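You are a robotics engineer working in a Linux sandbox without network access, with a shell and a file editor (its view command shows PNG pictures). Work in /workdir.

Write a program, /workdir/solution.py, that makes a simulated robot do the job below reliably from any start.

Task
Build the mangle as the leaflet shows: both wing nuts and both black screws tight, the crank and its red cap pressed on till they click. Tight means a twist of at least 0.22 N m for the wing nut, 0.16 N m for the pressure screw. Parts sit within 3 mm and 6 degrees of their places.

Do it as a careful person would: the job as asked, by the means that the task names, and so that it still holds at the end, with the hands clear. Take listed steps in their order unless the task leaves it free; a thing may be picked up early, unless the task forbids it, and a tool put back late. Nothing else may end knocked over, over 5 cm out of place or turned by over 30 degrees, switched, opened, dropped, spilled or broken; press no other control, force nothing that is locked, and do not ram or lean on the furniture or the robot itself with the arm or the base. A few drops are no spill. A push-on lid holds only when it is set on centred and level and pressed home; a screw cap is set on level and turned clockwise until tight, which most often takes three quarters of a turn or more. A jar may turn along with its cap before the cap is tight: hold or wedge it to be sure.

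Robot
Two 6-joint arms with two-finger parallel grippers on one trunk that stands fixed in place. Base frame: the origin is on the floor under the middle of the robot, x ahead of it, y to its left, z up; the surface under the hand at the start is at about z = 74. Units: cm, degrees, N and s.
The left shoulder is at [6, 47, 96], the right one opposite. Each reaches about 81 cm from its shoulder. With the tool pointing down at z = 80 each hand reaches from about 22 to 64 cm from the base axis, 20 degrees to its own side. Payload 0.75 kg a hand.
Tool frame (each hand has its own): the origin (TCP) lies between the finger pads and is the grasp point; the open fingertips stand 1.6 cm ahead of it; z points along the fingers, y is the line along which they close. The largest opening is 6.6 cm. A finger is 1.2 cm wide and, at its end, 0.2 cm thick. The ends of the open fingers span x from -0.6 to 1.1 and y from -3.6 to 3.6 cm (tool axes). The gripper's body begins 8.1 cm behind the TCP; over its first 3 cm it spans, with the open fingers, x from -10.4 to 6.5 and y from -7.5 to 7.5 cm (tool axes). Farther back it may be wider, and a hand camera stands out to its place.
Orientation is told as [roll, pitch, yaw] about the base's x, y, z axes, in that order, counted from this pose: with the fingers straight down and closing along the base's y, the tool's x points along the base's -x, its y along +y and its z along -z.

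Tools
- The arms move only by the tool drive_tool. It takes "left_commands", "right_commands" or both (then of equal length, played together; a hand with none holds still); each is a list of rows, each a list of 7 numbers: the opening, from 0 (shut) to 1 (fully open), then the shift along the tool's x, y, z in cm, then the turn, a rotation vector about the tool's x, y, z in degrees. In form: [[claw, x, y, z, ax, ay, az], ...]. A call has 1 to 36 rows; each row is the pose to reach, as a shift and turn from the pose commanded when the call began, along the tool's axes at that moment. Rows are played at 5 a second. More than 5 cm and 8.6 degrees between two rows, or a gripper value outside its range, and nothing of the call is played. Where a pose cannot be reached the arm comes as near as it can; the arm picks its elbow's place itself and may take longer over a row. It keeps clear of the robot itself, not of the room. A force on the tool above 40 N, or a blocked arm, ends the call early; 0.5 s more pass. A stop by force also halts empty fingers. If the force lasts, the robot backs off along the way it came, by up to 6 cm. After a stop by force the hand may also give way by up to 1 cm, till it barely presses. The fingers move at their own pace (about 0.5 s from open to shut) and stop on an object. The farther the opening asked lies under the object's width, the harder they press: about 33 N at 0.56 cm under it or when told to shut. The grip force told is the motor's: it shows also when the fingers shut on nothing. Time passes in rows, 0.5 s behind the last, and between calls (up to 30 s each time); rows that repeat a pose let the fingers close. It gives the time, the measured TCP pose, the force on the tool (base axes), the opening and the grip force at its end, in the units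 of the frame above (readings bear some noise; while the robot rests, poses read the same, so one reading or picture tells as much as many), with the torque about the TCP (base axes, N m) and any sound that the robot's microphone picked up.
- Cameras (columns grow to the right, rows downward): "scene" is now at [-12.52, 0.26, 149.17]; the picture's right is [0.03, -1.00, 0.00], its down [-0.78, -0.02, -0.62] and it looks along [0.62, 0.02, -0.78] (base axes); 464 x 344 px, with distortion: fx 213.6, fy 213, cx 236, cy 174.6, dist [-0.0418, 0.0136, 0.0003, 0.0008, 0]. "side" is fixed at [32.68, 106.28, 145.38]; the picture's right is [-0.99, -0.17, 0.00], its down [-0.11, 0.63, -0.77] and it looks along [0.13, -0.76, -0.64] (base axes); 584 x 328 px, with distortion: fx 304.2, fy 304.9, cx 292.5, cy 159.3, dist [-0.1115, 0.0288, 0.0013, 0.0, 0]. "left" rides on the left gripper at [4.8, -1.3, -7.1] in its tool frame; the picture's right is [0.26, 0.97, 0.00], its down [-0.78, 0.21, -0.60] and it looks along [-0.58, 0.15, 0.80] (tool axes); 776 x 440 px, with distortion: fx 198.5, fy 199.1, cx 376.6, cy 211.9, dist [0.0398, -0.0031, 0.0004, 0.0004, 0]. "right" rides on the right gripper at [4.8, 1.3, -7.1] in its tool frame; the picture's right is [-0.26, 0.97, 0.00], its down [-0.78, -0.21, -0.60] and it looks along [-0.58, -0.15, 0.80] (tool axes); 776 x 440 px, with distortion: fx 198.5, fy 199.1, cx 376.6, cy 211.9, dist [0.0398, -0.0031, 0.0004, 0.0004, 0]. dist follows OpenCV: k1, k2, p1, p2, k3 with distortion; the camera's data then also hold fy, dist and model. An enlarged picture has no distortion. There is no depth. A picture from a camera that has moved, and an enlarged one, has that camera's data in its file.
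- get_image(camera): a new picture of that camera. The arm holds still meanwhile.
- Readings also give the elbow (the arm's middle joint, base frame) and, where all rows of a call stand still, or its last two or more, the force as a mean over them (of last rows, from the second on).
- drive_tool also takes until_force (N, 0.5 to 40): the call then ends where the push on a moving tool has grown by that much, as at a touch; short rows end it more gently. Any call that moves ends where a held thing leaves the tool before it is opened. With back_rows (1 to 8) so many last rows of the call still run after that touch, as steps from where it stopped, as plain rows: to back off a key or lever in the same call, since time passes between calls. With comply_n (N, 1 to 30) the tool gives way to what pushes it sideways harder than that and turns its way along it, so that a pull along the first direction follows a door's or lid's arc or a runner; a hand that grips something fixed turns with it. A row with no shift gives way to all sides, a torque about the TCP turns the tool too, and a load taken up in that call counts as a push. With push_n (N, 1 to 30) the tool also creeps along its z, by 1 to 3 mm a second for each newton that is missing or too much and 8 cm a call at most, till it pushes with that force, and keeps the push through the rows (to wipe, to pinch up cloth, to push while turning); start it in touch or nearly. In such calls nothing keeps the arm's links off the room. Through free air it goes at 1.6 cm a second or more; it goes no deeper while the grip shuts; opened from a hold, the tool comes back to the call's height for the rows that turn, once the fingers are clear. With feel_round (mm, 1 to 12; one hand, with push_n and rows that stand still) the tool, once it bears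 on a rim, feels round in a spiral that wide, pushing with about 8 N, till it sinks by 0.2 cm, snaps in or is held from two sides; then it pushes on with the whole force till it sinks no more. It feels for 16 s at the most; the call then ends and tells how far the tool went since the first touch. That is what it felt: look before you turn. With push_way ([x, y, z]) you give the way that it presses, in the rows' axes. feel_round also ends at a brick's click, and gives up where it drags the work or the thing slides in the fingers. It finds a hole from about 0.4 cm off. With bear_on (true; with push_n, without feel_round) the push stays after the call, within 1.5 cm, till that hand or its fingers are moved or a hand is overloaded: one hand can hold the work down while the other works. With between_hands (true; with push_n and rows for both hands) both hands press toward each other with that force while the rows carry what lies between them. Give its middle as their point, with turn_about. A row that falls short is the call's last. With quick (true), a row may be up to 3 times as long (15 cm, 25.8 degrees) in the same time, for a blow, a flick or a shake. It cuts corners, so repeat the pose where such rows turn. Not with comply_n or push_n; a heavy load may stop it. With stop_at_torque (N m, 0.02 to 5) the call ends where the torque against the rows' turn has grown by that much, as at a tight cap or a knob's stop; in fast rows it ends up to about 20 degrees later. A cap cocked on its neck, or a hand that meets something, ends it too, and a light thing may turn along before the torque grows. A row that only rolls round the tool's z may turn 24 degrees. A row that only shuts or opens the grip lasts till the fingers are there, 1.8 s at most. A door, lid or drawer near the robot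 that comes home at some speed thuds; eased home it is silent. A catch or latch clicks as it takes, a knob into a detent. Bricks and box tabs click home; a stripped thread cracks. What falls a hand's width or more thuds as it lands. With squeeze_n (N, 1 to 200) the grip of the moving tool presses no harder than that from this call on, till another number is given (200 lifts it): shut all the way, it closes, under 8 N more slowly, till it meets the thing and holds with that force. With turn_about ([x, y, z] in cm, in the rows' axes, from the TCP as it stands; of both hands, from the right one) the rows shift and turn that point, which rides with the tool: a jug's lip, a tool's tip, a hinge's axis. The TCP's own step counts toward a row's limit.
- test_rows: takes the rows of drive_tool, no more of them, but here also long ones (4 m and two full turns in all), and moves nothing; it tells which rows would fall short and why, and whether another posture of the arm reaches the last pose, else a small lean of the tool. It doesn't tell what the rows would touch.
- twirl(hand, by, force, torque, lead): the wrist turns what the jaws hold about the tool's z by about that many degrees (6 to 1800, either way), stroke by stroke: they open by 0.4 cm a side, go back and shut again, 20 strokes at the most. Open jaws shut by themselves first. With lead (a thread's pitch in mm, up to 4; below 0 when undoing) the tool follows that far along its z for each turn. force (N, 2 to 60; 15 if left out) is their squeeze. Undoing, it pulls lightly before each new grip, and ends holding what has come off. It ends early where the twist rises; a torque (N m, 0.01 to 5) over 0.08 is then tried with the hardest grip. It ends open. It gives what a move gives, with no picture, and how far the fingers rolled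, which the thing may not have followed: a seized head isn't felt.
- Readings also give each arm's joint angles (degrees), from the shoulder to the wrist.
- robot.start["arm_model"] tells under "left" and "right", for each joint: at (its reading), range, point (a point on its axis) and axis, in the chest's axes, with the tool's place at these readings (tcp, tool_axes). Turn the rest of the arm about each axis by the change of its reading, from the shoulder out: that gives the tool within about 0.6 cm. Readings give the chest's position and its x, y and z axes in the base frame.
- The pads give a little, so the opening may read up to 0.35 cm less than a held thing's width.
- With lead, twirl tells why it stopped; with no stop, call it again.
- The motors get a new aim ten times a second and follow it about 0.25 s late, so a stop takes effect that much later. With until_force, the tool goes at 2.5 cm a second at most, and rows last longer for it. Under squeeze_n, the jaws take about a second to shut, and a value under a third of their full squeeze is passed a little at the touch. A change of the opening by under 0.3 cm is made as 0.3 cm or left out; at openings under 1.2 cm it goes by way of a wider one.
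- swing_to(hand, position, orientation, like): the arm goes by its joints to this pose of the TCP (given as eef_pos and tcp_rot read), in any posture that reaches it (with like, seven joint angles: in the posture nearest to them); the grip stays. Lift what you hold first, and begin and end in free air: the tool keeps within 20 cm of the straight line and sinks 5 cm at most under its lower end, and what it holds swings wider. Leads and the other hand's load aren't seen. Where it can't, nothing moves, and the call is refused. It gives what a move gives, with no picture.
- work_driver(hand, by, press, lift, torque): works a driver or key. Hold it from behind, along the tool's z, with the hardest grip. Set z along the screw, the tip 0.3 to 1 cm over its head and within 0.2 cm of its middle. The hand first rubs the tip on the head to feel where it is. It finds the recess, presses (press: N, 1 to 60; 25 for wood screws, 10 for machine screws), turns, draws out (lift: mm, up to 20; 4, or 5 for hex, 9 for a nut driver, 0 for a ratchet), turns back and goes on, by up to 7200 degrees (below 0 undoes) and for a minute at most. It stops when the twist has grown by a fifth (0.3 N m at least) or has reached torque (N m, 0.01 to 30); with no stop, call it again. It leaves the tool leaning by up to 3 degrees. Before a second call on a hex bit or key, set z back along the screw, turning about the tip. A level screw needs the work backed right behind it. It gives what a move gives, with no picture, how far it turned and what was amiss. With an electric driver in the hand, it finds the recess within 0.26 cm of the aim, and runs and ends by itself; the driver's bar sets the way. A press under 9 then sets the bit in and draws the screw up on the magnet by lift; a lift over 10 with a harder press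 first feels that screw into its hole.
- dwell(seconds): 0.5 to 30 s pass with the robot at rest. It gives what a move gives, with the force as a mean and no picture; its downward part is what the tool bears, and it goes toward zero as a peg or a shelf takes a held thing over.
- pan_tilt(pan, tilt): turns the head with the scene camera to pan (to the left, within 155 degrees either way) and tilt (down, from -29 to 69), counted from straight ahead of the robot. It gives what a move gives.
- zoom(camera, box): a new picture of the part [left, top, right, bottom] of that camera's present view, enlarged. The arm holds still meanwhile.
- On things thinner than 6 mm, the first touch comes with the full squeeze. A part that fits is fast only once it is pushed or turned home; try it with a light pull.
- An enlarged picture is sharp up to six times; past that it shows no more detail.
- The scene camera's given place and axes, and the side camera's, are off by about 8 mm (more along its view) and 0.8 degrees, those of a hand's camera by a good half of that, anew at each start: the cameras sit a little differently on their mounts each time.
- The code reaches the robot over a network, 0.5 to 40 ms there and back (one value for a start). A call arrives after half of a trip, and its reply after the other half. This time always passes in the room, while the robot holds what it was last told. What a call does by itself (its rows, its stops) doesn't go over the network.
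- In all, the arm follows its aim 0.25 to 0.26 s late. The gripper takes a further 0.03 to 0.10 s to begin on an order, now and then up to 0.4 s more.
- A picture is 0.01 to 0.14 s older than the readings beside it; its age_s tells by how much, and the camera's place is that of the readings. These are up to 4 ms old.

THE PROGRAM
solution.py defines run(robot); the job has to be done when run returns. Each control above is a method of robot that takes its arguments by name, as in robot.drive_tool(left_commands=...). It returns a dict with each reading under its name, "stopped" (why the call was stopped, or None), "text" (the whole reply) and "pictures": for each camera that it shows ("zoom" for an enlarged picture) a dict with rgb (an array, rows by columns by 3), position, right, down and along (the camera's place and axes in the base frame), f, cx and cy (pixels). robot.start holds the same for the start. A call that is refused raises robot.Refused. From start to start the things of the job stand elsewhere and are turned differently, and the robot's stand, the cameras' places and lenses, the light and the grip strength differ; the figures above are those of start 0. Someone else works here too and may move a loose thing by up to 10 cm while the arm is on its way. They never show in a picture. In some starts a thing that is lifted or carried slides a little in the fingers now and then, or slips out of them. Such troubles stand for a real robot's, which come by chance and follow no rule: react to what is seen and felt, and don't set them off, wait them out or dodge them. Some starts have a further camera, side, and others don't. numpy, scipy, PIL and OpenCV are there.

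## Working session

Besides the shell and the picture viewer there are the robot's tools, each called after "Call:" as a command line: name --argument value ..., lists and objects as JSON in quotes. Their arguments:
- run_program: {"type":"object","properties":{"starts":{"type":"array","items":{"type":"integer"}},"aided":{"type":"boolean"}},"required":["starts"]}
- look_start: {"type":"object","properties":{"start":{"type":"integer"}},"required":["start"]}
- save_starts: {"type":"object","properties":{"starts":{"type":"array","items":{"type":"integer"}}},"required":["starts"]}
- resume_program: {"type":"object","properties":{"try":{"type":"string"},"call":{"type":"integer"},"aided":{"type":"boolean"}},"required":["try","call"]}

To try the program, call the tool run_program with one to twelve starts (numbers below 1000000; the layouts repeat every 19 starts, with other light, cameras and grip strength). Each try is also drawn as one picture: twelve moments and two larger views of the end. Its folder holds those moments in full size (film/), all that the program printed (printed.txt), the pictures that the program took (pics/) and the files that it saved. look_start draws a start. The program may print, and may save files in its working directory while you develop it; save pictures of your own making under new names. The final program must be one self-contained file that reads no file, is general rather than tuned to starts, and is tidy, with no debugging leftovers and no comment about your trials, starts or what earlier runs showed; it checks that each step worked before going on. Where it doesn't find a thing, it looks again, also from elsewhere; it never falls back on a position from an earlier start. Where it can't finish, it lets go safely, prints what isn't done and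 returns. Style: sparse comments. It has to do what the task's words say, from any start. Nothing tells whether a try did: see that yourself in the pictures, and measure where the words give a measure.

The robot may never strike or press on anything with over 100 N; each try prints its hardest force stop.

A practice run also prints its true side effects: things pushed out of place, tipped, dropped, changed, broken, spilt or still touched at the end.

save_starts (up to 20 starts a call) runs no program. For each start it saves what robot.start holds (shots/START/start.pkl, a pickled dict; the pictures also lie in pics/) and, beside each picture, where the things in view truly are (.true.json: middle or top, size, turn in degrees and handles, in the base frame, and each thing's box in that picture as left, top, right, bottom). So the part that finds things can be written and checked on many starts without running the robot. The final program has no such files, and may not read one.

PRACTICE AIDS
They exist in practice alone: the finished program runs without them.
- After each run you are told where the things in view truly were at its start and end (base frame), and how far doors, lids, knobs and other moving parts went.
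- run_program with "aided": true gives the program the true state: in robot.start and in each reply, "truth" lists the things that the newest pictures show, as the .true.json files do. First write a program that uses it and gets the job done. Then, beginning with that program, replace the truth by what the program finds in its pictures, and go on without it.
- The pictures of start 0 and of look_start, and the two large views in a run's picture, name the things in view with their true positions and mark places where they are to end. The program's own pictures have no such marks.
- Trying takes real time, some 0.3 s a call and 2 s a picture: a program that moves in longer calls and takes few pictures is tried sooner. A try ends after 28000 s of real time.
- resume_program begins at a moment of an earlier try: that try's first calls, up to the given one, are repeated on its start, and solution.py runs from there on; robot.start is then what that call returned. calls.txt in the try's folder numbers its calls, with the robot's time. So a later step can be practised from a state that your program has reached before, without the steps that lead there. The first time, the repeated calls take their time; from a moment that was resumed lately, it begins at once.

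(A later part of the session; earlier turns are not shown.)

```bash
cd /workdir/dev; cat geo.py vis.py
```

```text
import math
import time

import cv2
import numpy as np
from scipy import ndimage, optimize
from scipy.spatial import ConvexHull
from scipy.spatial.transform import Rotation

# ---------------------------------------------------------------- geometry

DOWN = np.diag([-1.0, 1.0, -1.0])
EX, EY, EZ = np.eye(3)


def unit(v):
    v = np.asarray(v, float)
    return v / np.linalg.norm(v)


def wrap(deg, period=360.0):
    return (deg + period / 2) % period - period / 2


def rot(v):
    """Rotation matrix of a rotation vector in degrees."""
    return cv2.Rodrigues(np.radians(np.asarray(v, float)))[0]


def rotvec(R):
    return np.degrees(Rotation.from_matrix(R[:3, :3]).as_rotvec())


def pose(p=(0, 0, 0), R=None):
    T = np.eye(4)
    T[:3, 3] = p
    if R is not None:
        T[:3, :3] = R
    return T


def shift(x, y, z):
    return pose((x, y, z))


def turn(x, y, z):
    return pose(R=rot((x, y, z)))


def flat(x, y, z, yaw):
    return pose((x, y, z), rot((0, 0, yaw)))


def inv(T):
    return pose(-T[:3, :3].T @ T[:3, 3], T[:3, :3].T)


def apply(T, p):
    return np.asarray(p, float) @ T[:3, :3].T + T[:3, 3]


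def yaw_of(T):
    return math.degrees(math.atan2(T[1, 0], T[0, 0]))


def angle(a, b):
    return math.degrees(math.acos(np.clip(np.dot(unit(a), unit(b)), -1, 1)))


def gap(A, B):
    return np.linalg.norm(A[:3, 3] - B[:3, 3]), np.linalg.norm(rotvec(A[:3, :3].T @ B[:3, :3]))


def blend(A, B, s):
    R = A[:3, :3] @ rot(s * rotvec(A[:3, :3].T @ B[:3, :3]))
    return pose(A[:3, 3] + s * (B[:3, 3] - A[:3, 3]), R)


def swivel(a, b):
    """The shortest rotation that takes direction a to direction b."""
    axis = np.cross(unit(a), unit(b))
    n = np.linalg.norm(axis)
    return np.eye(3) if n < 1e-9 else rot(axis / n * angle(a, b))


def read_pose(reply, side):
    R = Rotation.from_euler('xyz', reply[side + '_tcp_rot'], degrees=True).as_matrix()
    return pose(reply[side + '_eef_pos'], R @ DOWN)


class Chain:
    """Kinematics of one arm, from the arm model in the start readings."""

    def __init__(self, start, side):
        model = start['arm_model'][side]
        used = [0, 1, 3, 4, 5, 6]
        at = np.array(model['at'], float)[used]
        self.limits = np.array(model['range'], float)[used]
        points = np.array(model['point'], float)[used] + start['chest position']
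        self.sign = float(np.sign(model['axis'][0][2]))
        self.base = points[1]
        out = rot((0, 0, self.sign * at[0])) @ EX
        upper = points[2] - points[1]
        self.upper = np.linalg.norm(upper)
        self.crook = math.degrees(math.atan2(upper @ out, upper[2])) - at[1]
        self.fore = np.linalg.norm(points[4] - points[2])
        self.hand = np.linalg.norm(np.array(model['tcp']) + start['chest position'] - points[4])
        self.mount = np.array([[0.0, 0, 1], [0, 1, 0], [-1, 0, 0]])
        self.signs = np.array([self.sign, 1, 1, self.sign, 1, self.sign])

    def frames(self, q):
        """Joint points, joint axes and the tool pose."""
        q = np.asarray(q, float) * self.signs
        R0 = rot((0, 0, q[0]))
        R1 = R0 @ rot((0, q[1] + self.crook, 0))
        elbow = self.base + R1[:, 2] * self.upper
        R2 = R0 @ rot((0, q[1] + q[2] - 90, 0))
        wrist = elbow + R2[:, 0] * self.fore
        R3 = R2 @ rot((q[3], 0, 0))
        R4 = R3 @ rot((0, q[4], 0))
        R5 = R4 @ rot((q[5], 0, 0))
        points = np.array([self.base, self.base, elbow, wrist, wrist, wrist])
        axes = np.array([EZ, R0[:, 1], R0[:, 1], R2[:, 0], R3[:, 1], R4[:, 0]]) * self.signs[:, None]
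        return points, axes, pose(wrist + R5[:, 0] * self.hand, R5 @ self.mount)

    def forward(self, q):
        return self.frames(q)[2]

    def jacobian(self, q):
        """Shift (cm) and turn (degrees) of the tool for each degree of each joint."""
        points, axes, T = self.frames(q)
        return np.vstack([np.radians(np.cross(axes, T[:3, 3] - points)).T, axes.T])

    def inverse(self, T, near=None, slack=0.0):
        """Joint angles for a tool pose, or None where it is out of reach."""
        w = T[:3, 3] - T[:3, 2] * self.hand - self.base
        d = np.linalg.norm(w)
        if d > self.upper + self.fore - slack or d < 8:
            return None
        azimuth = math.degrees(math.atan2(w[1], w[0]))
        bend = math.degrees(math.acos((d * d - self.upper ** 2 - self.fore ** 2) / (2 * self.upper * self.fore)))
        lift = math.degrees(math.acos((d * d + self.upper ** 2 - self.fore ** 2) / (2 * d * self.upper)))
        q1 = math.degrees(math.atan2(math.hypot(w[0], w[1]), w[2])) - lift - self.crook
        q2 = bend + self.crook
        M = (rot((0, 0, azimuth)) @ rot((0, q1 + q2 - 90, 0))).T @ T[:3, :3] @ self.mount.T
        best = None
        for s in (1, -1):
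            q4 = s * math.degrees(math.acos(np.clip(M[0, 0], -1, 1)))
            q3 = math.degrees(math.atan2(s * M[1, 0], -s * M[2, 0]))
            q5 = math.degrees(math.atan2(s * M[0, 1], s * M[0, 2]))
            q = np.array([azimuth, q1, q2, q3, q4, q5]) * self.signs
            if near is not None:
                q[3:] = near[3:] + wrap(q[3:] - near[3:])
                if best is None or np.abs(q - near).sum() < np.abs(best - near).sum():
                    best = q
            elif s == 1:
                best = q
        if (best < self.limits[:, 0] + 2 * slack).any() or (best > self.limits[:, 1] - 2 * slack).any():
            return None
        return best
from geo import *

# ---------------------------------------------------------------- shapes and model fitting


def box(x0, x1, y0, y1, z0, z1):
    return np.array([(x, y, z) for x in (x0, x1) for y in (y0, y1) for z in (z0, z1)], float)


def slab(x0, x1, outline):
    """A convex (y, z) outline drawn out along x."""
    return np.array([(x, y, z) for x in (x0, x1) for y, z in outline], float)


def lathe(profile, x=0.0, y=0.0, n=18):
    """A convex (z, radius) profile turned about an upright axis."""
    a = np.arange(n) * 2 * np.pi / n
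    grow = 2 / (1 + math.cos(np.pi / n))
    return np.vstack([np.c_[x + grow * r * np.cos(a), y + grow * r * np.sin(a), np.full(n, z)] for z, r in profile])


def ring(x, y, z, r, n=18):
    return lathe([(z, r)], x, y, n)


def mirrored(solids, axis):
    flip = np.ones(3)
    flip[axis] = -1
    return list(solids) + [s * flip for s in solids]


class Shape:
    """A union of convex solids, with points along its edges and along the rims of its holes."""

    def __init__(self, solids, rims=(), step=0.2, plain=(), only=None, colours=None, creases=True):
        self.solids = list(solids) + list(plain)
        self.colours = colours if isinstance(colours, list) else [colours] * len(self.solids)
        self.vertices = np.vstack(list(solids) + list(rims) + list(plain))
        planes, edges, first = [], [], 0
        for k, v in enumerate(self.solids):
            hull = ConvexHull(v)
            eq = hull.equations
            planes.append(eq[np.unique(np.round(eq, 3) + 0.0, axis=0, return_index=True)[1]])
            if k >= len(solids):
                continue
            for f, others in enumerate(hull.neighbors):
                for j, g in enumerate(others):
                    if g > f and eq[f, :3] @ eq[g, :3] < 0.9999:
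                        a, b = np.delete(hull.simplices[f], j) + first
                        sharp = creases and eq[f, :3] @ eq[g, :3] < 0.82
                        edges.append((a, b, eq[f, :3], eq[g, :3], sharp, False, self.colours[k] or ''))
            first += len(v)
        for v in rims:
            up = unit(np.cross(v[1] - v[0], v[2] - v[1]))
            edges += [(first + i, first + (i + 1) % len(v), up, up, True, True, '') for i in range(len(v))]
            first += len(v)
        self.planes = np.vstack(planes).astype(np.float32)
        self.starts = np.cumsum([0] + [len(p) for p in planes[:-1]])
        self.middles = np.array([(v.min(0) + v.max(0)) / 2 for v in self.solids])
        self.radii = np.array([np.linalg.norm(v - m, axis=1).max() for v, m in zip(self.solids, self.middles)])
        self.middle = (self.vertices.min(0) + self.vertices.max(0)) / 2
        if edges:
            self._sample(edges, step, only)

    def _sample(self, edges, step, only):
        a, b, n1, n2, sharp, rim, colour = (np.array(c) for c in zip(*edges))
        length = np.linalg.norm(self.vertices[b] - self.vertices[a], axis=1)
        count = np.maximum(1, np.round(length / step)).astype(int)
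        e = np.repeat(np.arange(len(a)), count)
        t = np.concatenate([(np.arange(c) + 0.5) / c for c in count])[:, None]
        points = (1 - t) * self.vertices[a[e]] + t * self.vertices[b[e]]
        along = ((self.vertices[b] - self.vertices[a]) / length[:, None])[e]
        across = np.cross(along, n1[e])
        angles = (np.arange(12) + 0.37) * np.pi / 6
        filled = sum(self.contains(points + 0.02 * (math.cos(w) * n1[e] + math.sin(w) * across)).astype(int)
                     for w in angles)
        real = rim[e] | (filled < 6) | ~sharp[e] & (filled < 7) | sharp[e] & (filled > 7) & (filled < 11)
        keep = real & (rim[e] | (length[e] > 0.25 * step) | (np.arange(len(e)) % 2 == 0))
        if only is not None:
            keep &= only(points)
        e = e[keep]
        self.links = (a[e], b[e], t[keep])
        self.points, self.along = points[keep], along[keep]
        self.n1, self.n2, self.sharp, self.colour = n1[e], n2[e], sharp[e], colour[e]
        self.inner = filled[keep] > 7

    def distance(self, points):
        """A lower bound on each point's distance from the shape; below zero inside it."""
        d = self.planes[:, :3] @ points.T.astype(np.float32) + self.planes[:, 3:]
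        return np.min([part.max(0) for part in np.split(d, self.starts[1:])], axis=0)

    def contains(self, points):
        return self.distance(points) < 0

    def hides(self, points, eye, margin=0.03):
        """Which of the points this shape hides from the eye (all in its own frame)."""
        hidden = np.zeros(len(points), bool)
        rays = points - eye
        length = np.linalg.norm(rays, axis=1)
        to_middle = self.middles - eye
        reach = (rays / length[:, None]) @ to_middle.T
        near = ((to_middle ** 2).sum(1) - reach ** 2 < self.radii ** 2) & (reach - self.radii < length[:, None])
        for k in np.flatnonzero(near.any(0)):
            i = np.flatnonzero(near[:, k] & ~hidden)
            planes = self.planes[self.starts[k]:self.starts[k + 1] if k + 1 < len(self.starts) else None]
            a = points[i] @ planes[:, :3].T + planes[:, 3] + margin
            b = planes[:, :3] @ eye + planes[:, 3] + margin
            t = a / (a - b + 1e-12)
            enter = np.where(a > 0, np.where(b > 0, 2.0, t), 0.0).max(1)
            leave = np.where((a <= 0) & (b > 0), t, 1.0).min(1)
            hidden[i] = enter < leave
        return hidden


class View:
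    """One picture with its lens. Poses of things are given in the camera's frame."""

    def __init__(self, picture, tint=None):
        self.rgb = np.ascontiguousarray(picture['rgb'])
        self.h, self.w = self.rgb.shape[:2]
        self.f = np.array([picture['f'], picture.get('fy', picture['f'])])
        self.c = np.array([picture['cx'], picture['cy']]) - 0.5
        self.dist = np.array(picture.get('dist', [0] * 5), float)
        u, _, vt = np.linalg.svd(np.c_[picture['right'], picture['down'], picture['along']])
        self.told = pose(picture['position'], u @ vt)
        self.smooth = cv2.GaussianBlur(self.rgb.astype(np.float32), (0, 0), 0.7)
        self._bearings, self._likes = {}, {}
        logs = np.log(self.smooth + 8)
        self.chroma, self.light = logs[..., ::2] - logs[..., 1:2], logs.mean(2)
        if tint is not None:
            self.balance(tint)

    def balance(self, tint):
        """Takes the table's colour and brightness in this picture as the measure for all others."""
        chroma, light = self.chroma[::4, ::4], self.light[::4, ::4]
        table = (np.abs(chroma - tint).max(2) < 0.05) & (light > 4.5)
        enough = table.mean() > 0.04
        self.tint = np.median(chroma[table], axis=0) if enough else np.asarray(tint, np.float32)
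        self.level = float(np.percentile(light[table], 60)) if enough else 5.3

    def like(self, colour):
        """For each pixel, from 0 to 1, how well it suits a colour."""
        if colour not in self._likes:
            r, b = np.moveaxis(self.chroma - self.tint, 2, 0)
            light = self.light - self.level
            if colour == 'green':
                m = ramp(-r, 0.14, 0.3) * ramp(-r - 2 * b, -0.05, 0.1)
            elif colour == 'red':
                m = ramp(r + np.minimum(b, 0), 0.2, 0.4)
            elif colour == 'brass':
                m = ramp(-b - 1.2 * r, 0.18, 0.35) * ramp(r, -0.25, -0.15) * ramp(-b, 0.25, 0.4)
            elif colour == 'blue':
                m = ramp(b - r, 0.3, 0.5) * ramp(b, 0.1, 0.2)
            elif colour == 'wood':
                r = r + 0.1 * ramp(self.smooth[..., 0], 225, 250)
                m = ramp(r - b, 0.11, 0.22) * ramp(r - 0.2 * b, 0.04, 0.09) * ramp(-b, 0.01, 0.06)
                m *= (1 - self.like('brass')) * (1 - self.like('red'))
            elif colour == 'plain':
                m = 1 - np.max([self.like(c) for c in ('green', 'red', 'brass', 'blue', 'wood')], axis=0)
            elif colour == 'white':
                m = ramp(b - r, 0.05, 0.11) * ramp(light, -0.25, -0.05) * self.like('plain')
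            elif colour == 'cream':
                m = ramp(light, 0.04, 0.12) * self.like('plain')
            elif colour == 'black':
                m = ramp(-light, 0.45, 0.75) * ramp(b - r, 0.0, 0.08) * self.like('plain')
            elif colour == 'steel':
                m = np.maximum(ramp(b - r, 0.06, 0.13), ramp(-light, 0.8, 1.2))
                m = m * cv2.erode(self.like('plain'), np.ones((3, 3)))
            else:
                m = ramp(-np.hypot(r, b), -0.11, -0.07) * ramp(-np.abs(light + 0.15), -0.5, -0.35)
            self._likes[colour] = m.astype(np.float32)
        return self._likes[colour]

    def project(self, p):
        p = np.atleast_2d(p)
        x = p[:, :2] / np.maximum(p[:, 2:], 0.3)
        if self.dist.any():
            k1, k2, p1, p2 = self.dist[:4]
            r = np.minimum((x ** 2).sum(1), 6.0)
            xy = 2 * x[:, 0] * x[:, 1]
            x = x * (1 + k1 * r + k2 * r * r)[:, None] + np.c_[p1 * xy + p2 * (r + 2 * x[:, 0] ** 2),
                                                               p2 * xy + p1 * (r + 2 * x[:, 1] ** 2)]
        return x * self.f + self.c

    def rays(self, uv):
        K = np.array([[self.f[0], 0, self.c[0]], [0, self.f[1], self.c[1]], [0, 0, 1]])
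        x = cv2.undistortPoints(np.array(uv, float).reshape(-1, 1, 2), K, self.dist)[:, 0]
        return np.c_[x, np.ones(len(x))]

    def inside(self, uv, border=3):
        return (uv >= border).all(-1) & (uv[..., 0] < self.w - border) & (uv[..., 1] < self.h - border)

    def outline(self, shape, T, others=(), limit=900):
        """The edge points of a shape that can be seen: indices, pixels and normals in the picture."""
        eye = inv(T)[:3, 3]
        to_eye = eye - shape.points
        f1, f2 = (to_eye * shape.n1).sum(1) > 0, (to_eye * shape.n2).sum(1) > 0
        i = np.flatnonzero((f1 != f2) | shape.sharp & f1)
        p = apply(T, shape.points[i])
        i = i[self.inside(self.project(p)) & (p[:, 2] > 1)]
        if len(i) > 2 * limit:
            i = i[np.linspace(0, len(i) - 1, 2 * limit).astype(int)]
        i = i[~shape.hides(shape.points[i], eye)]
        for other, P in others:
            back = inv(P)
            i = i[~other.hides(apply(back @ T, shape.points[i]), back[:3, 3], -0.03)]
        p = apply(T, shape.points[i])
        uv = self.project(p)
        d = self.project(p + 0.01 * shape.along[i] @ T[:3, :3].T) - uv
        size = np.linalg.norm(d, axis=1)
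        normal = np.c_[-d[:, 1], d[:, 0]] / np.maximum(size, 1e-9)[:, None]
        out = self.project(p + 0.01 * (shape.n1[i] + shape.n2[i]) @ T[:3, :3].T) - uv
        normal *= np.where((out * normal).sum(1) < 0, -1, 1)[:, None]
        ok = size > 0.0025 * self.f[0] / p[:, 2]
        return i[ok], uv[ok], normal[ok], (f1 != f2)[i[ok]] & ~shape.inner[i[ok]]

    def profiles(self, uv, normal, reach):
        """How much like an edge the picture is at each step along each normal."""
        s = np.arange(-reach - 1, reach + 2, dtype=np.float32)
        line = (uv[:, None] + s[None, :, None] * normal[:, None]).astype(np.float32)
        side = (np.c_[normal[:, 1], -normal[:, 0]][:, None] * 1.2).astype(np.float32)
        a, b, c = (cv2.remap(self.smooth, line + k * side, None, cv2.INTER_LINEAR, borderMode=cv2.BORDER_REPLICATE)
                   for k in (-1, 0, 1))
        mean = (a + b + c) / 3
        level = ndimage.uniform_filter1d(mean.mean(2), 9, axis=1, mode='nearest')[:, 1:-1] + 40
        across = tinted_norm(mean[:, 2:] - mean[:, :-2]) / 2
        lengthwise = tinted_norm(c - a)[:, 1:-1] / 2.4
        return np.maximum(across - 0.8 * lengthwise, 0) / level

    def suits(self, uv, normal, offset, colour, rim, apart=0.6):
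        """How well the colours on the two sides of each edge agree with the shape."""
        factor = np.ones(offset.shape)
        for name in set(colour) - {'', 'cream'}:
            i = np.flatnonzero(colour == name)
            inner, outer = (cv2.remap(self.like(name), (uv[i, None] + (offset[i] + s)[..., None] * normal[i, None])
                                      .astype(np.float32), None, cv2.INTER_LINEAR) for s in (-2.2, 2.2))
            agree = np.where(rim[i, None], inner * (1 - apart * outer), np.minimum(inner, outer))
            floor = 0.5 if name in ('steel', 'white', 'black') else 0.15
            factor[i] = floor + (1 - floor) * agree
        return factor

    def bearings(self, stride):
        """Edge strength for each of twelve directions, at a stride, with an empty border."""
        if stride not in self._bearings:
            image = self.smooth[:self.h // stride * stride, :self.w // stride * stride]
            image = cv2.resize(image, (self.w // stride, self.h // stride), interpolation=cv2.INTER_AREA)
            grey = image.mean(2, keepdims=True)
            level = cv2.blur(grey, (7, 7)) + 40
            image = np.dstack([grey, 1.22 * (image - grey)])
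            gx, gy = (cv2.Sobel(image, cv2.CV_32F, a, 1 - a, scale=0.125) for a in (1, 0))
            xx, xy, yy = (gx * gx).sum(2), (gx * gy).sum(2), (gy * gy).sum(2)
            size = np.sqrt(np.hypot(xx - yy, 2 * xy)) / level
            size = size ** 2 / (size ** 2 + 0.03 ** 2)
            direction = np.arctan2(2 * xy, xx - yy)
            maps = [size * np.maximum(np.cos(direction - k * np.pi / 6), 0) ** 3 for k in range(12)]
            maps = np.array([cv2.GaussianBlur(m.astype(np.float32), (0, 0), 1.0) for m in maps])
            self._bearings[stride] = np.pad(maps, ((0, 0), (1, 1), (1, 1)))
        return self._bearings[stride]


def ramp(x, low, high):
    return np.clip((x - low) / (high - low), 0, 1)


def tinted_norm(d):
    grey = d.mean(-1)
    return np.sqrt(grey ** 2 + 1.5 * ((d - grey[..., None]) ** 2).sum(-1))


def peaks(strength, count=4):
    """Offsets and weights of the strongest maxima in each profile."""
    left, mid, right = strength[:, :-2], strength[:, 1:-1], strength[:, 2:]
    height = np.where((mid > left) & (mid >= right), mid, 0)
    j = np.argsort(-height, axis=1)[:, :count]
    left, mid, right, height = (np.take_along_axis(a, j, 1) for a in (left, mid, right, height))
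    offset = j + 1 - strength.shape[1] // 2 + np.clip(0.5 * (left - right) / (left - 2 * mid + right - 1e-9), -0.5, 0.5)
    return offset, height ** 2 / (height ** 2 + 0.025 ** 2) * (0.5 + 0.5 * height / (height.max(1, keepdims=True) + 1e-6))


def twist(x):
    return pose(x[:3], rot(x[3:]))


def untwist(T):
    return np.r_[T[:3, 3], rotvec(T)]


def pixel_rates(view, T, points, normal):
    """Pixels along each normal for each cm and degree of a step of the body in its own frame."""
    p = apply(T, points)
    uv = view.project(p)
    g = np.stack([((view.project(p + 0.001 * T[:3, k]) - uv) * normal).sum(1) for k in range(3)], 1) / 0.001
    return np.c_[g, np.radians(np.cross(points, g))]


def pull(offset, weight, now, sigma):
    """Where each edge point is drawn to, and how firmly."""
    w = weight * np.exp(-0.5 * ((offset - now[:, None]) / sigma) ** 2)
    total = w.sum(1)
    return (w * offset).sum(1) / (total + 1e-9), total / (total + 0.25)


def spread(*sigmas):
    """The information matrix of independent errors."""
    return np.diag(1.0 / np.array(sigmas, float) ** 2)


def carry(T):
    """Maps a step in the frame T to the same step in T's parent frame."""
    R, (x, y, z) = T[:3, :3], T[:3, 3]
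    A = np.zeros((6, 6))
    A[:3, :3] = A[3:, 3:] = R
    A[:3, 3:] = np.radians(np.array([[0, -z, y], [z, 0, -x], [-y, x, 0]]) @ R)
    return A


class Fit:
    def __init__(self, T, score=0.0, count=0, info=None):
        self.T, self.score, self.count = T, score, count
        self.info = np.zeros((6, 6)) if info is None else info


def refine(view, shape, T, prior, others=(), reaches=(10, 4), anchor=None):
    """Fits a shape's pose to the edges in a picture; prior is the information on steps away from anchor."""
    anchor = T if anchor is None else anchor
    fit = Fit(T)
    for reach in reaches:
        i, uv, normal, rim = view.outline(shape, T, others)
        if len(i) < 12:
            return Fit(T)
        offset, weight = peaks(view.profiles(uv, normal, reach + 2))
        weight = weight * view.suits(uv, normal, offset, shape.colour[i], rim)
        trust = np.where(rim, 1.0, 0.6) * min(1.0, 60 / len(i))
        points = shape.points[i]
        for sigma in np.geomspace(reach / 2, max(0.8, reach / 7), 7):
            now = ((view.project(apply(T, points)) - uv) * normal).sum(1)
            target, firm = pull(offset, weight, now, sigma)
            J = pixel_rates(view, T, points, normal)
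            w = firm * trust / max(0.5, 0.5 * sigma) ** 2
            H = J.T @ (J * w[:, None])
            T = T @ twist(np.linalg.solve(H + prior, J.T @ (w * (target - now)) - prior @ untwist(inv(anchor) @ T)))
        now = ((view.project(apply(T, points)) - uv) * normal).sum(1)
        close = (weight * np.exp(-0.5 * ((offset - now[:, None]) / 1.3) ** 2)).max(1)
        fit = Fit(T, float(close @ trust / trust.sum()), len(i), H)
    return fit


def slide(view, shape, T, radius, others=(), keep=1):
    """Tries a shape at every shift in the picture up to radius (pixels); gives the best poses with their scores."""
    i, uv, normal, rim = view.outline(shape, T, others, 250)
    if len(i) < 12:
        return [(0.0, T)]
    stride = max(1, int(radius / 14))
    maps = view.bearings(stride)
    k = np.round(np.arctan2(normal[:, 1], normal[:, 0]) / np.pi * len(maps)).astype(int) % len(maps)
    steps = np.arange(-(int(radius) // stride), int(radius) // stride + 1)
    u = np.clip(np.round((uv[:, 0, None] + 0.5) / stride - 0.5).astype(int) + steps + 1, 0, maps.shape[2] - 1)
    v = np.clip(np.round((uv[:, 1, None] + 0.5) / stride - 0.5).astype(int) + steps + 1, 0, maps.shape[1] - 1)
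    trust = np.where(rim, 1.0, 0.5)
    score = np.tensordot(trust, maps[k[:, None, None], v[:, :, None], u[:, None, :]], 1) / trust.sum()
    score *= 1 - 0.15 * (steps[:, None] ** 2 + steps ** 2) / steps[-1] ** 2
    tops = np.argwhere(score == ndimage.maximum_filter(score, 5))
    tops = tops[np.argsort(-score[tuple(tops.T)])[:keep]]
    middle = np.median(uv, axis=0)
    here = view.rays(middle)[0]
    return [(float(score[a, b]), pose(R=swivel(here, view.rays(middle + stride * steps[[b, a]])[0])) @ T) for a, b in tops]


def paint(mask, pixels):
    hull = cv2.convexHull(np.clip(pixels * 8, -1e6, 1e6).astype(np.int32))
    cv2.fillConvexPoly(mask, hull, 1.0, cv2.LINE_8, 3)


def covered(view, others):
    """The pixels that other shapes take up."""
    mask = np.zeros((view.h, view.w), np.float32)
    for shape, T in others:
        for solid in shape.solids:
            p = apply(T, solid)
            if (p[:, 2] > 0.3).any():
                paint(mask, view.project(p))
    return mask


class Plan:
    """A picture as seen straight down from the camera's place, to scale at one height."""

    def __init__(self, view, camera, middle, half, height, scale, others=()):
        self.view, self.eye, self.height, self.scale = view, camera[:3, 3], height, scale
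        self.corner = np.asarray(middle[:2], float) - half
        self.size = np.maximum(np.round(2 * np.broadcast_to(half, 2) * scale).astype(int), 2)
        grid = np.mgrid[:self.size[1], :self.size[0]][::-1].reshape(2, -1).T / scale + self.corner
        p = apply(inv(camera), np.c_[grid, np.full(len(grid), height)])
        uv = view.project(p)
        uv[(p[:, 2] < 1) | (np.linalg.norm(p[:, :2], axis=1) > 2.4 * p[:, 2])] = -10
        self.uv = uv.reshape(self.size[1], self.size[0], 2).astype(np.float32)
        self.known = self.warp(1 - cv2.dilate(covered(view, others), np.ones((5, 5))))

    def warp(self, image):
        return cv2.remap(image, self.uv, None, cv2.INTER_LINEAR)

    def pixels(self, p):
        drop = (self.eye[2] - self.height) / np.maximum(self.eye[2] - p[:, 2:], 0.5)
        return (self.eye[:2] + (p[:, :2] - self.eye[:2]) * drop - self.corner) * self.scale

    def match(self, shape, T, reach):
        """The best shift of a shape up to reach (cm), by how its colours fill its silhouette."""
        hulls = [self.pixels(apply(T, s)) for s in shape.solids]
        band, reach = max(2, round(0.5 * self.scale)), max(1, round(reach * self.scale))
        low = np.floor(np.vstack(hulls).min(0)).astype(int) - band
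        size = np.ceil(np.vstack(hulls).max(0)).astype(int) + band + 1 - low
        masks = {c: np.zeros(size[::-1], np.float32) for c in shape.colours if c}
        for hull, colour in zip(hulls, shape.colours):
            if colour:
                paint(masks[colour], hull - low)
        whole = np.max(list(masks.values()), axis=0)
        score = 0
        for colour, mask in masks.items():
            edge = cv2.dilate(mask, np.ones((2 * band + 1,) * 2)) * (1 - whole)
            kernel = (mask - 0.7 * edge * mask.sum() / max(edge.sum(), 1)) / sum(m.sum() for m in masks.values())
            score = score + cv2.matchTemplate(self.window(colour, low - reach, size + 2 * reach), kernel, cv2.TM_CCORR)
        _, best, _, at = cv2.minMaxLoc(score)
        return best, shift(*(np.array(at) - reach) / self.scale, 0) @ T

    def like(self, colour):
        if not hasattr(self, colour):
            setattr(self, colour, self.warp(self.view.like(colour)) * self.known + 0.3 * (1 - self.known))
        return getattr(self, colour)

    def window(self, colour, low, size):
        move = np.array([[1, 0, -low[0]], [0, 1, -low[1]]], np.float32)
        return cv2.warpAffine(self.like(colour), move, tuple(map(int, size)), flags=cv2.INTER_NEAREST, borderValue=0.3)
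```

```bash
cd /workdir/dev; cat shapes.py world.py
```

```text
from vis import *

# ---------------------------------------------------------------- the hand and the parts (cm)

TIP = 1.6
PAD_X = 0.3


def finger_shapes():
    wedge = np.array([(0.874, 0, TIP), (-0.146, 0, TIP), (1.746, 0.427, -3), (-1.744, 0.427, -3),
                      (0.874, 0.065, TIP), (-0.146, 0.065, TIP), (1.773, 2.129, -3), (-1.744, 2.129, -3)])
    root = np.array([(x, y, z) for x, z in ((1.75, -3), (-1.75, -3), (1.9, -4), (1.9, -9), (-1.9, -9), (-2.3, -5.3))
                     for y in (0.5, 2.13 if z == -3 else 2.6)])
    hump = np.array([(1.92 + 0.9 * math.cos(a), y, -5.15 + 0.9 * math.sin(a)) for a in np.arange(10) * np.pi / 5
                     for y in (0.6, 2.6)])
    return [[s * (1, k, 1) for s in (wedge, root, hump)] for k in (1, -1)]


FINGERS = [Shape([], plain=s) for s in finger_shapes()]


BODY = Shape([], plain=[box(-10.4, 6.5, -7.5, 7.5, -11.1, -8.1), box(-10.4, 4.5, -5, 5, -17, -11.1),
                        box(-3.5, 3.5, -3.5, 3.5, -23, -17), box(3.2, 6.5, -3, 3, -8.1, -6.0)])


def fingers(T, opening):
    return [(f, T @ shift(0, k * opening / 2, 0)) for f, k in zip(FINGERS, (1, -1))]


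def find_mount(view, told, opening):
    """The tool's true pose in the hand camera's frame, from the outline of the fingertips."""
    solids = [s[0] + (0, k * opening / 2, 0) for s, k in zip(finger_shapes(), (1, -1))]
    tips = Shape(solids, step=0.12, only=lambda p: p[:, 2] > -2.6)
    prior = spread(0.4, 0.4, 0.5, 0.3, 0.3, 0.3)
    fits = [refine(view, tips, T, prior, reaches=(20, 10, 5, 3), anchor=told)
            for _, T in slide(view, tips, told, 0.11 * view.f[0], keep=3)]
    return max(fits, key=lambda f: f.score)


WALL_X, STUD_Y, POST_TOP, STUD_TOP = 10.5, 3.1, 16.2, 19.6
BRACKET_TOP, BRACKET_PIN_Y, BAR = 6.8, 6.8, 1.15


def frame_shape():
    half = [slab(9.8, 11.2, [(0.81, 4.2), (4.6, 4.2), (4.6, 12.2), (1.5, 12.2), (0.81, 11.42)]),
            box(9.8, 11.2, 1.5, 4.6, 12.2, POST_TOP - 0.05),
            slab(9.8, 11.2, [(4.6, 4.2), (8.6, 6.22), (8.6, BRACKET_TOP), (4.6, BRACKET_TOP)]),
            lathe([(BRACKET_TOP, 0.3), (8.2, 0.3), (8.35, 0.16)], WALL_X, BRACKET_PIN_Y, 12)]
    wall = mirrored(half, 1) + [slab(9.8, 11.2, [(-6.38, 1.2), (6.38, 1.2), (4.6, 4.2), (-4.6, 4.2)]),
                                box(8.63, 8.93, -5.17, 5.17, 1.2, 1.78)]
    solids = mirrored(wall, 0) + mirrored([box(-8.93, 8.93, 5.17, 5.47, 1.2, 1.78)], 1)
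    solids.append(np.vstack([box(-12.2, 12.2, -7.5, 7.5, 0.15, 1.05), box(-12.05, 12.05, -7.35, 7.35, 0, 1.2)]))
    for k in (1, -1):
        solids.append(lathe([(POST_TOP - 0.05, 0.38), (19.35, 0.38), (19.5, 0.24)], k * WALL_X, k * STUD_Y, 12))
        solids.append(lathe([(POST_TOP - 0.05, 0.37), (17.12, 0.37), (17.27, 0.23)], k * WALL_X, -k * STUD_Y, 12))
    return Shape(solids, step=0.25, only=lambda p: p[:, 2] > 0.5, colours=['green'] * (len(solids) - 4) + ['steel'] * 4)


def cheeks():
    """A bearing: two notched flanges and the web between them."""
    r, zc = 0.66, 1.82
    arc = [(r * math.cos(a), zc - r * math.sin(a)) for a in np.radians([0, 30, 60, 90])]
    half = [slab(0.79, 1.18, [(0.98, 2.2), (1.9, 2.2), (1.9, 0), (r, 0), (r, 1.86)])]
    half += [slab(0.79, 1.18, [a, b, (b[0], 0), (a[0], 0)]) for a, b in zip(arc, arc[1:])]
    return mirrored(mirrored(half, 1), 0) + [box(-0.79, 0.79, -0.745, 0.745, 0.01, 1.08)]


def lying(profile, n=24):
    return lathe(profile, n=n)[:, [2, 0, 1]]


def roller_shape(colour, end):
    body = lying([(-8.5, 1.9), (-8.4, 2.0), (8.4, 2.0), (8.5, 1.9)])
    steel = [lying([(-12.4, 0.6), (end, 0.6)], 16)]
    if end > 13:
        steel += [lying([(a, r), (b, r)], 16) for a, b, r in ((-9.0, -8.5, 1.0), (8.5, 9.0, 1.0), (11.85, 12.45, 0.9))]
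    return Shape([body] + steel, step=0.15, colours=[colour] + ['steel'] * len(steel))


def pan_shape():
    def rim(x, y, r, z):
        return np.array([(sx * (x - r) + r * math.cos(a), sy * (y - r) + r * math.sin(a), z)
                         for k, (sx, sy) in enumerate(((1, 1), (-1, 1), (-1, -1), (1, -1)))
                         for a in (k + np.arange(4) / 3) * np.pi / 2])
    return Shape([np.vstack([rim(8.45, 4.95, 0.45, 0), rim(8.48, 4.98, 0.45, 1.98)])], step=0.2, colours='white')


def bar_shape():
    rib = np.array([(k * x, y, z) for k in (1, -1) for y in (0.5, -0.5)
                    for x, z in ((7.8, BAR), (7.8, 1.6), (5.5, 2.22), (2.5, 2.5), (0.1, 2.58))])
    holes = [ring(k * WALL_X, j * STUD_Y, BAR + 0.001, 0.44, 12) for k in (1, -1) for j in (-1, 0, 1)]
    return Shape(mirrored([box(9.2, 11.8, -4.6, 4.6, 0, BAR)], 0) + [box(-9.2, 9.2, -1.3, 1.3, 0, BAR), rib],
                 holes, step=0.15, colours='green')


def board_shape():
    return Shape([box(-11.8, 11.8, -1.8, 2.0, 0, 1.0), box(-8.5, 8.5, 2.0, 4.0, 0, 1.0)],
                 [ring(k * WALL_X, 0, 1.001, 0.37, 12) for k in (1, -1)], step=0.15, colours='wood')


def nut_shape():
    wing = np.array([(x, y, z) for y in (-0.17, 0.17)
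                     for x, z in ((0.7, 0.23), (1.61, 0.79), (1.7, 1.95), (1.22, 1.95), (0.61, 1.17))])
    return Shape([lathe([(0, 0.81), (1.17, 0.81)])] + mirrored([wing], 0), [ring(0, 0, 1.171, 0.44)],
                 step=0.08, colours='steel')


KNOB_Z, KNOB_TOP = 4.5, 5.65


def screw_shape():
    lobe = np.array([(k * (x - d), j * y, z) for z, d in ((KNOB_Z, 0), (KNOB_TOP - 0.12, 0), (KNOB_TOP, 0.12))
                     for x, y in ((1.58, 0.12), (1.45, 0.36), (1.12, 0.65)) for k in (1, -1) for j in (1, -1)])
    return Shape([apply(turn(0, 0, 60 * k), lobe) for k in range(3)] + [lathe([(0, 0.38), (KNOB_Z, 0.38)], n=12)],
                 step=0.1, colours=['black'] * 3 + ['steel'])


def crank_shape():
    grip = lathe([(0.9, 0.64), (2.9, 1.01), (6.0, 1.01), (6.35, 0.62)], 4.6, 0, 24)
    return Shape([lathe([(0, 1.16), (1.5, 1.16)], n=24), box(0, 5.2, -0.76, 0.76, 0, 0.9), grip],
                 [ring(0, 0, 1.501, 0.61)], step=0.1, colours=['green', 'green', 'wood'])


class Kind:
    """A sort of thing: its shape, the colour to look for, the turn after which it repeats, its height at rest."""

    def __init__(self, shape, colour, period, count=1, rest=0.0):
        self.shape, self.colour, self.period, self.count, self.rest = shape, colour, period, count, rest
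        self.low, self.high = shape.vertices.min(0), shape.vertices.max(0)
        self.size = np.linalg.norm((self.high - self.low)[:2]) / 2
        grid = np.stack(np.meshgrid(*[np.linspace(a + 0.05, b - 0.05, math.ceil((b - a) / 1.1) + 1)
                                      for a, b in zip(self.low, self.high)]), -1).reshape(-1, 3)
        points = np.vstack([shape.vertices, shape.points, grid[shape.contains(grid)]])
        self.cloud = points[np.unique(np.round(points / 0.6), axis=0, return_index=True)[1]]


SCREW_X, SCREW_REST = 3.05, 1.0
KINDS = {
    'frame': Kind(frame_shape(), 'green', 180),
    'top bar': Kind(bar_shape(), 'green', 180),
    'blue roller': Kind(roller_shape('blue', 12.4), 'blue', 180, rest=2.8),
    'drive roller': Kind(roller_shape('cream', 15.3), 'cream', 360, rest=2.8),
    'rack': Kind(Shape(mirrored([box(4.6, 6.4, -6.3, 6.3, 0, 1.8)], 0) + [box(-4.6, 4.6, -0.6, 0.6, 0, 0.7)],
                       colours='wood'), 'wood', 180),
    'board': Kind(board_shape(), 'wood', 360, 2),
    'pan': Kind(pan_shape(), 'white', 180),
    'block': Kind(Shape([box(-5, 5, -2, 2, 0, 3)], step=0.15, colours='wood'), 'wood', 180),
    'screw': Kind(screw_shape(), 'black', 60, 2, SCREW_REST),
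    'crank': Kind(crank_shape(), 'green', 360),
    'red bearing': Kind(Shape([s * (1, 1, -1) + (0, 0, 2.2) for s in cheeks()]
                              + [lathe([(2.19, 0.6), (3.2, 0.6), (3.4, 0.4)])], step=0.1, colours='red'), 'red', 180, 2),
    'cap': Kind(Shape([lathe([(0, 1.05), (1.1, 1.05), (1.3, 0.98), (1.45, 0.8)], n=24)], step=0.08, colours='red',
                      creases=False), 'red', 0),
    'brass bearing': Kind(Shape(cheeks(), step=0.1, colours='brass'), 'brass', 180, 2),
    'button': Kind(Shape([lathe([(0.72, 1.1), (1.4, 1.1), (1.5, 1.0)], n=24), lathe([(0, 0.42), (0.2, 0.62), (0.72, 0.62)])],
                         step=0.08, colours='brass', creases=False), 'brass', 0, 2),
    'spring': Kind(Shape([lathe([(0, 0.85), (0.12, 0.97), (2.7, 0.97), (2.82, 0.85)], n=24)], step=0.08, colours='steel',
                         creases=False), 'steel', 0, 2),
    'wing nut': Kind(nut_shape(), 'steel', 180, 2),
}
from shapes import *

# ---------------------------------------------------------------- what is where

TABLE = 74.0
SLOP = np.diag([0.05, 0.05, 0.05, 0.1, 0.1, 0.1]) ** 2


class Trouble(Exception):
    pass


class Mark:
    """A place on the table where a thing has lain still."""

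    def __init__(self, T):
        self.T = T


class Thing:
    """A thing lies at a mark, sits at a place in another thing, or is in a hand."""

    def __init__(self, name, T):
        self.name, self.kind = name, KINDS[name]
        self.shape = self.kind.shape
        self.lay(T)

    def lay(self, T):
        self.mark, self.host, self.seat = Mark(T), None, None

    def attach(self, host, seat):
        self.mark, self.host, self.seat = None, host, seat

    @property
    def T(self):
        return self.mark.T if self.host is None else self.host.T @ self.seat

    def within(self, other):
        return self is other or isinstance(self.host, Thing) and self.host.within(other)

    def carried_by(self, arm):
        return self.host is arm is not None or isinstance(self.host, Thing) and self.host.carried_by(arm)


class Head:
    """The scene camera, with the error of its mount."""
    sigmas = np.array([0.8, 0.8, 1.2, 0.8, 0.8, 0.8])

    def __init__(self):
        self.errors, self.doubt = np.zeros(6), np.diag(self.sigmas ** 2)

    def forward(self, told):
        return told @ twist(self.errors)

    def rates(self, told):
        return np.eye(6)


class Sight:
    """A picture, the rig that bore the camera, and the camera's pose on that rig."""

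    def __init__(self, view, rig, q, lens, screens=()):
        self.view, self.rig, self.q, self.lens, self.screens = view, rig, q, lens, list(screens)

    @property
    def camera(self):
        return self.rig.forward(self.q) @ self.lens


def levelled(T, height):
    return flat(T[0, 3], T[1, 3], height, yaw_of(T))


def stitch(whole, tiles, scale=8.0, low=(16, -58), high=(94, 104)):
    """Joins pictures taken from one point into one that looks straight down."""
    eye = whole.told[:3, 3]
    w, h = round((high[1] - low[1]) * scale), round((high[0] - low[0]) * scale)
    v, u = np.mgrid[:h, :w].reshape(2, -1)
    points = np.c_[high[0] - v / scale, high[1] - u / scale, np.full(w * h, TABLE)]
    total, weights, base = np.zeros((h, w, 3), np.float32), np.full((h, w, 1), 1e-9, np.float32), None
    for view in [whole] + tiles:
        uv = view.project(apply(inv(view.told), points)).reshape(h, w, 2).astype(np.float32)
        image = cv2.remap(view.rgb, uv, None, cv2.INTER_CUBIC).astype(np.float32)
        edge = np.minimum(uv, np.float32((view.w - 1, view.h - 1)) - uv).min(2)
        weight = ramp(edge, 2, 30)[..., None] ** 2
        if base is None:
            base, weight = image, weight * 1e-3
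        else:
            fair = (edge > 8) & (base.min(2) > 70) & (np.maximum(base, image).max(2) < 240)
            if fair.sum() > 500:
                image *= np.median(base[fair] / (image[fair] + 0.5), axis=0)
        total += weight * image
        weights += weight
    return dict(rgb=np.clip(total / weights, 0, 255).astype(np.uint8), f=scale * (eye[2] - TABLE), position=eye,
                cx=(high[1] - eye[1]) * scale + 0.5, cy=(high[0] - eye[0]) * scale + 0.5, right=-EY, down=-EX, along=-EZ)


def table_tint(view, camera):
    """The table's colour in a picture, or None if little of the table is in it."""
    uv = np.mgrid[0:view.w:4, 0:view.h:4].reshape(2, -1).T
    d = view.rays(uv) @ camera[:3, :3].T
    p = camera[:3, 3] + d * ((TABLE - camera[2, 3]) / d[:, 2:])
    uv = uv[(d[:, 2] < 0) & (p[:, 0] > 27) & (p[:, 0] < 62) & (p[:, 1] > -30) & (p[:, 1] < 70)]
    chroma, light = view.chroma[uv[:, 1], uv[:, 0]], view.light[uv[:, 1], uv[:, 0]]
    return np.median(chroma[light > np.median(light)], axis=0) if len(uv) > 300 else None


class World:
    def __init__(self):
        self.things, self.sightings = [], []
        self.head = Head()
        self.top, self.backdrop = None, np.zeros((0, 3))

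    def all(self, name):
        return [t for t in self.things if t.name == name]

    @property
    def frame(self):
        return self.all('frame')[0]

    def screens(self, sight, skip=()):
        """All that may stand between a camera and a thing, in the camera's frame."""
        back = inv(sight.camera)
        return sight.screens + [(t.shape, back @ t.T) for t in self.things if t not in skip]

    def outline_table(self, sight):
        plan = Plan(sight.view, sight.camera, (50, 22), np.array([34, 82]), TABLE, 2)
        mask = cv2.morphologyEx((plan.like('table') > 0.5).astype(np.uint8), cv2.MORPH_OPEN, np.ones((5, 5)))
        _, labels, stats, _ = cv2.connectedComponentsWithStats(mask)
        points = np.argwhere(labels == 1 + stats[1:, 4].argmax())[:, ::-1] / plan.scale + plan.corner
        self.top = ConvexHull(points).equations

    def cloud(self, skip=(), arm=None):
        """Points on all things, but for some and for what an arm carries."""
        return np.vstack([apply(t.T, t.kind.cloud) for t in self.things if t not in skip and not t.carried_by(arm)]
                         + [self.backdrop])

    def inland(self, points):
        """How far points lie inside the table's edge."""
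        return -(np.atleast_2d(points)[:, :2] @ self.top[:, :2].T + self.top[:, 2]).max(1)

    def outline_leaflet(self, sight):
        """Whatever large, pale and unknown stands at the back of the table counts as a wall."""
        plan = Plan(sight.view, sight.camera, (50, 22), np.array([34, 82]), TABLE, 2, self.screens(sight))
        pale = (plan.like('table') < 0.5) & (plan.like('cream') + plan.like('white') > 0.7)
        points = np.argwhere(cv2.morphologyEx(pale.astype(np.uint8), cv2.MORPH_OPEN, np.ones((3, 3))))[:, ::-1]
        points = points / plan.scale + plan.corner
        local = apply(inv(self.frame.T), np.c_[points, np.zeros(len(points))])
        points = points[(local[:, 1] > 8) & (np.abs(local[:, 0]) < 35) & (self.inland(points) > 2)]
        columns = np.round(points[:, 1] / 1.5)
        self.backdrop = np.array([(points[columns == c, 0].min() + 0.5, 1.5 * c, TABLE + z)
                                  for c in np.unique(columns) for z in np.arange(0, 32, 1.5)]).reshape(-1, 3)

    def leeway(self, sight, X, shift_sigma, yaw_sigma):
        """What is known beforehand of a thing that lies on the table at X in the camera's frame."""
        A = carry(inv(sight.lens @ X))
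        J = sight.rig.rates(sight.q)
        up = carry(pose(R=(sight.camera @ X)[:3, :3].T))
        loose = up @ np.diag([shift_sigma, shift_sigma, 0.06, 0.2, 0.2, yaw_sigma]) ** 2 @ up.T
        return np.linalg.inv(A @ (J @ sight.rig.doubt @ J.T + SLOP) @ A.T + loose)

    def polish(self, sight, kind, T, others, spread_cm=0.6):
        """Fits the edges of a thing that lies near T."""
        X = inv(sight.camera) @ T
        prior = self.leeway(sight, X, spread_cm, 6 if kind.period else 0.5)
        reach = int(np.clip(spread_cm * sight.view.f[0] / apply(X, kind.shape.middle)[2], 4, 24))
        return refine(sight.view, kind.shape, X, prior, others, (reach, max(3, reach // 2), 3))

    def track(self, sight, thing, prior, radius, skip=()):
        """Fits a thing that is thought to be within radius (cm) of where it is believed to be."""
        X, view, others = inv(sight.camera) @ thing.T, sight.view, self.screens(sight, [thing, *skip])
        pixels = radius * view.f[0] / max(np.linalg.norm(apply(X, thing.shape.middle)), 5)
        starts = [X] + ([T for _, T in slide(view, thing.shape, X, pixels, others, 3)] if pixels > 7 else [])
        reach = int(np.clip(pixels / 2, 6, 20))
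        fits = [refine(view, thing.shape, T, prior, others, (reach, reach // 2 + 1, 3), X) for T in starts]
        return max(fits, key=lambda f: f.score * min(f.count, 0.7 * fits[0].count + 1))

    def find(self, sight, kind, middle, half, skip=(), yaws=None, rests=None):
        """The likeliest thing of a kind in a stretch of table: its score and its fit."""
        others, camera = self.screens(sight, skip), sight.camera
        shape, half = kind.shape, np.broadcast_to(half, 2).astype(float)
        found = []
        for rest in [shift(0, 0, kind.rest)] if rests is None else rests:
            upright = rest[2, 2] > 0.99
            period = kind.period if upright else 360
            step = 30 if kind.size < 2.5 else 15 if kind.size < 6 else 8
            angles = np.arange(0, max(period, 1), step) if yaws is None or not period else yaws
            centre = apply(rest, shape.middle)
            plan = Plan(sight.view, camera, middle, half + 1.5 * kind.size + 3, TABLE + centre[2],
                        8 if kind.size < 6 else 3, others)
            mass = cv2.GaussianBlur(plan.like(kind.colour) * plan.known, (0, 0), 0.4 * kind.size * plan.scale)
            cells = np.ceil(half / 7).astype(int)
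            for cell in np.ndindex(*cells):
                at = middle[:2] + half * ((2 * np.array(cell) + 1) / cells - 1)
                reach = (half / cells).max()
                a, b = (np.maximum((at + k * reach - plan.corner) * plan.scale, 0).astype(int) for k in (-1, 1))
                if mass[a[1]:b[1] + 1, a[0]:b[0] + 1].max() < 0.1:
                    continue
                poses = [flat(*at, TABLE, yaw) @ shift(-centre[0], -centre[1], 0) @ rest for yaw in angles]
                tries = sorted((plan.match(shape, T, reach) for T in poses), key=lambda m: -m[0])
                found += [(*m, plan, step if period else 0) for m in tries[:3] if self.inland(m[1][:3, 3])[0] > 0]
        best = (0.0, None)
        for _, T, plan, step in sorted(found, key=lambda m: -m[0])[:5]:
            poses = [pose(T[:3, 3], rot((0, 0, a * step)) @ T[:3, :3]) for a in ((-0.33, 0, 0.33) if step else (0,))]
            fill, T = max((plan.match(shape, P, 0.3 * kind.size + 0.5) for P in poses), key=lambda m: m[0])
            fit = self.polish(sight, kind, T, others, 0.3 + 0.03 * kind.size)
            fit.fill = fill
            score = math.sqrt(max(fill, 0) * fit.score)
            if score > best[0]:
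                best = (score, fit)
        return best

    def note(self, sight, thing, fit):
        """Records a sighting of a thing on the table, and betters the calibration with all sightings."""
        X = sight.lens @ fit.T
        A = carry(inv(X))
        ray = np.r_[inv(fit.T)[:3, 3], 0, 0, 0] * (0.002 + 0.015 / thing.kind.size)
        cover = np.linalg.inv(fit.info / 6 + np.eye(6) * 1e-3) + A @ SLOP @ A.T + np.outer(ray, ray)
        self.sightings.append((sight.rig, sight.q, X, A, np.linalg.inv(cover), thing.mark))

    def sighted(self, mark):
        return any(s[5] is mark for s in self.sightings)

    def calibrate(self, rounds=2):
        rigs, marks = ({id(s[k]): s[k] for s in self.sightings} for k in (0, 5))
        sizes = [len(r.sigmas) for r in rigs.values()] + [3] * len(marks)
        where = {key: np.arange(a, a + n) for key, a, n in zip([*rigs, *marks], np.cumsum([0] + sizes), sizes)}
        for _ in range(rounds):
            H, g = np.eye(sum(sizes)) * 1e-3, np.zeros(sum(sizes))
            for key, rig in rigs.items():
                H[where[key], where[key]] += 1 / rig.sigmas ** 2
                g[where[key]] -= rig.errors / rig.sigmas ** 2
            for rig, q, X, A, W, mark in self.sightings:
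                r = untwist(inv(mark.T) @ rig.forward(q) @ X)
                across = carry(pose(R=mark.T[:3, :3].T))[:, [0, 1, 5]]
                J, i = np.c_[A @ rig.rates(q), -across], np.r_[where[id(rig)], where[id(mark)]]
                JW = J.T @ W / math.sqrt(1 + r @ W @ r / 16)
                H[np.ix_(i, i)] += JW @ J
                g[i] -= JW @ r
            doubt = np.linalg.inv(H)
            x = doubt @ g
            for key, rig in rigs.items():
                rig.errors, rig.doubt = rig.errors + x[where[key]], doubt[np.ix_(where[key], where[key])]
            for key, mark in marks.items():
                dx, dy, yaw = x[where[key]]
                mark.T = pose(mark.T[:3, 3] + (dx, dy, 0), rot((0, 0, yaw)) @ mark.T[:3, :3])

    def take_stock(self, sight, middle=np.array([48.0, 22.0]), half=(26, 72)):
        """Finds the things that are not yet known."""
        for group in (['frame'], ['top bar'], ['blue roller'], ['pan'], ['drive roller'], ['board'], ['block'], ['crank'],
                      ['red bearing'], ['cap'], ['brass bearing'], ['button'], ['spring', 'wing nut']):
            while True:
                names = [n for n in group if len(self.all(n)) < KINDS[n].count]
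                tries = [(*self.find(sight, KINDS[n], middle, half), n) for n in names if n != 'drive roller']
                for blue in self.all('blue roller') if names == ['drive roller'] else []:
                    yaws = yaw_of(blue.T) + np.array([0, 180])
                    tries = [(*self.find(sight, KINDS[names[0]], apply(blue.T, (0, k * 7.5, 0)), 2, yaws=yaws), names[0])
                             for k in (1, -1)]
                score, fit, name = max(tries, key=lambda t: t[0], default=(0, None, None))
                if score < 0.3:
                    break
                self.add(sight, name, fit).score = (score, fit.fill, fit.score)

    def add(self, sight, name, fit):
        T = levelled(sight.camera @ fit.T, TABLE + KINDS[name].rest)
        if name == 'frame' and T[0, 1] < 0:
            T, fit.T, fit.info = T @ turn(0, 0, 180), fit.T @ turn(0, 0, 180), carry(turn(0, 0, 180)) @ fit.info @ carry(turn(0, 0, 180))
        thing = Thing(name, T)
        self.things.append(thing)
        self.note(sight, thing, fit)
        if name == 'block':
            for k in (1, -1):
                self.things.append(Thing('screw', T))
                self.things[-1].attach(thing, shift(k * SCREW_X, 0, SCREW_REST))
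        if name == 'drive roller' and self.all('blue roller'):
            self.things.append(Thing('rack', levelled(pose((T + self.all('blue roller')[0].T)[:3, 3] / 2, T[:3, :3]), TABLE)))
        return thing
```

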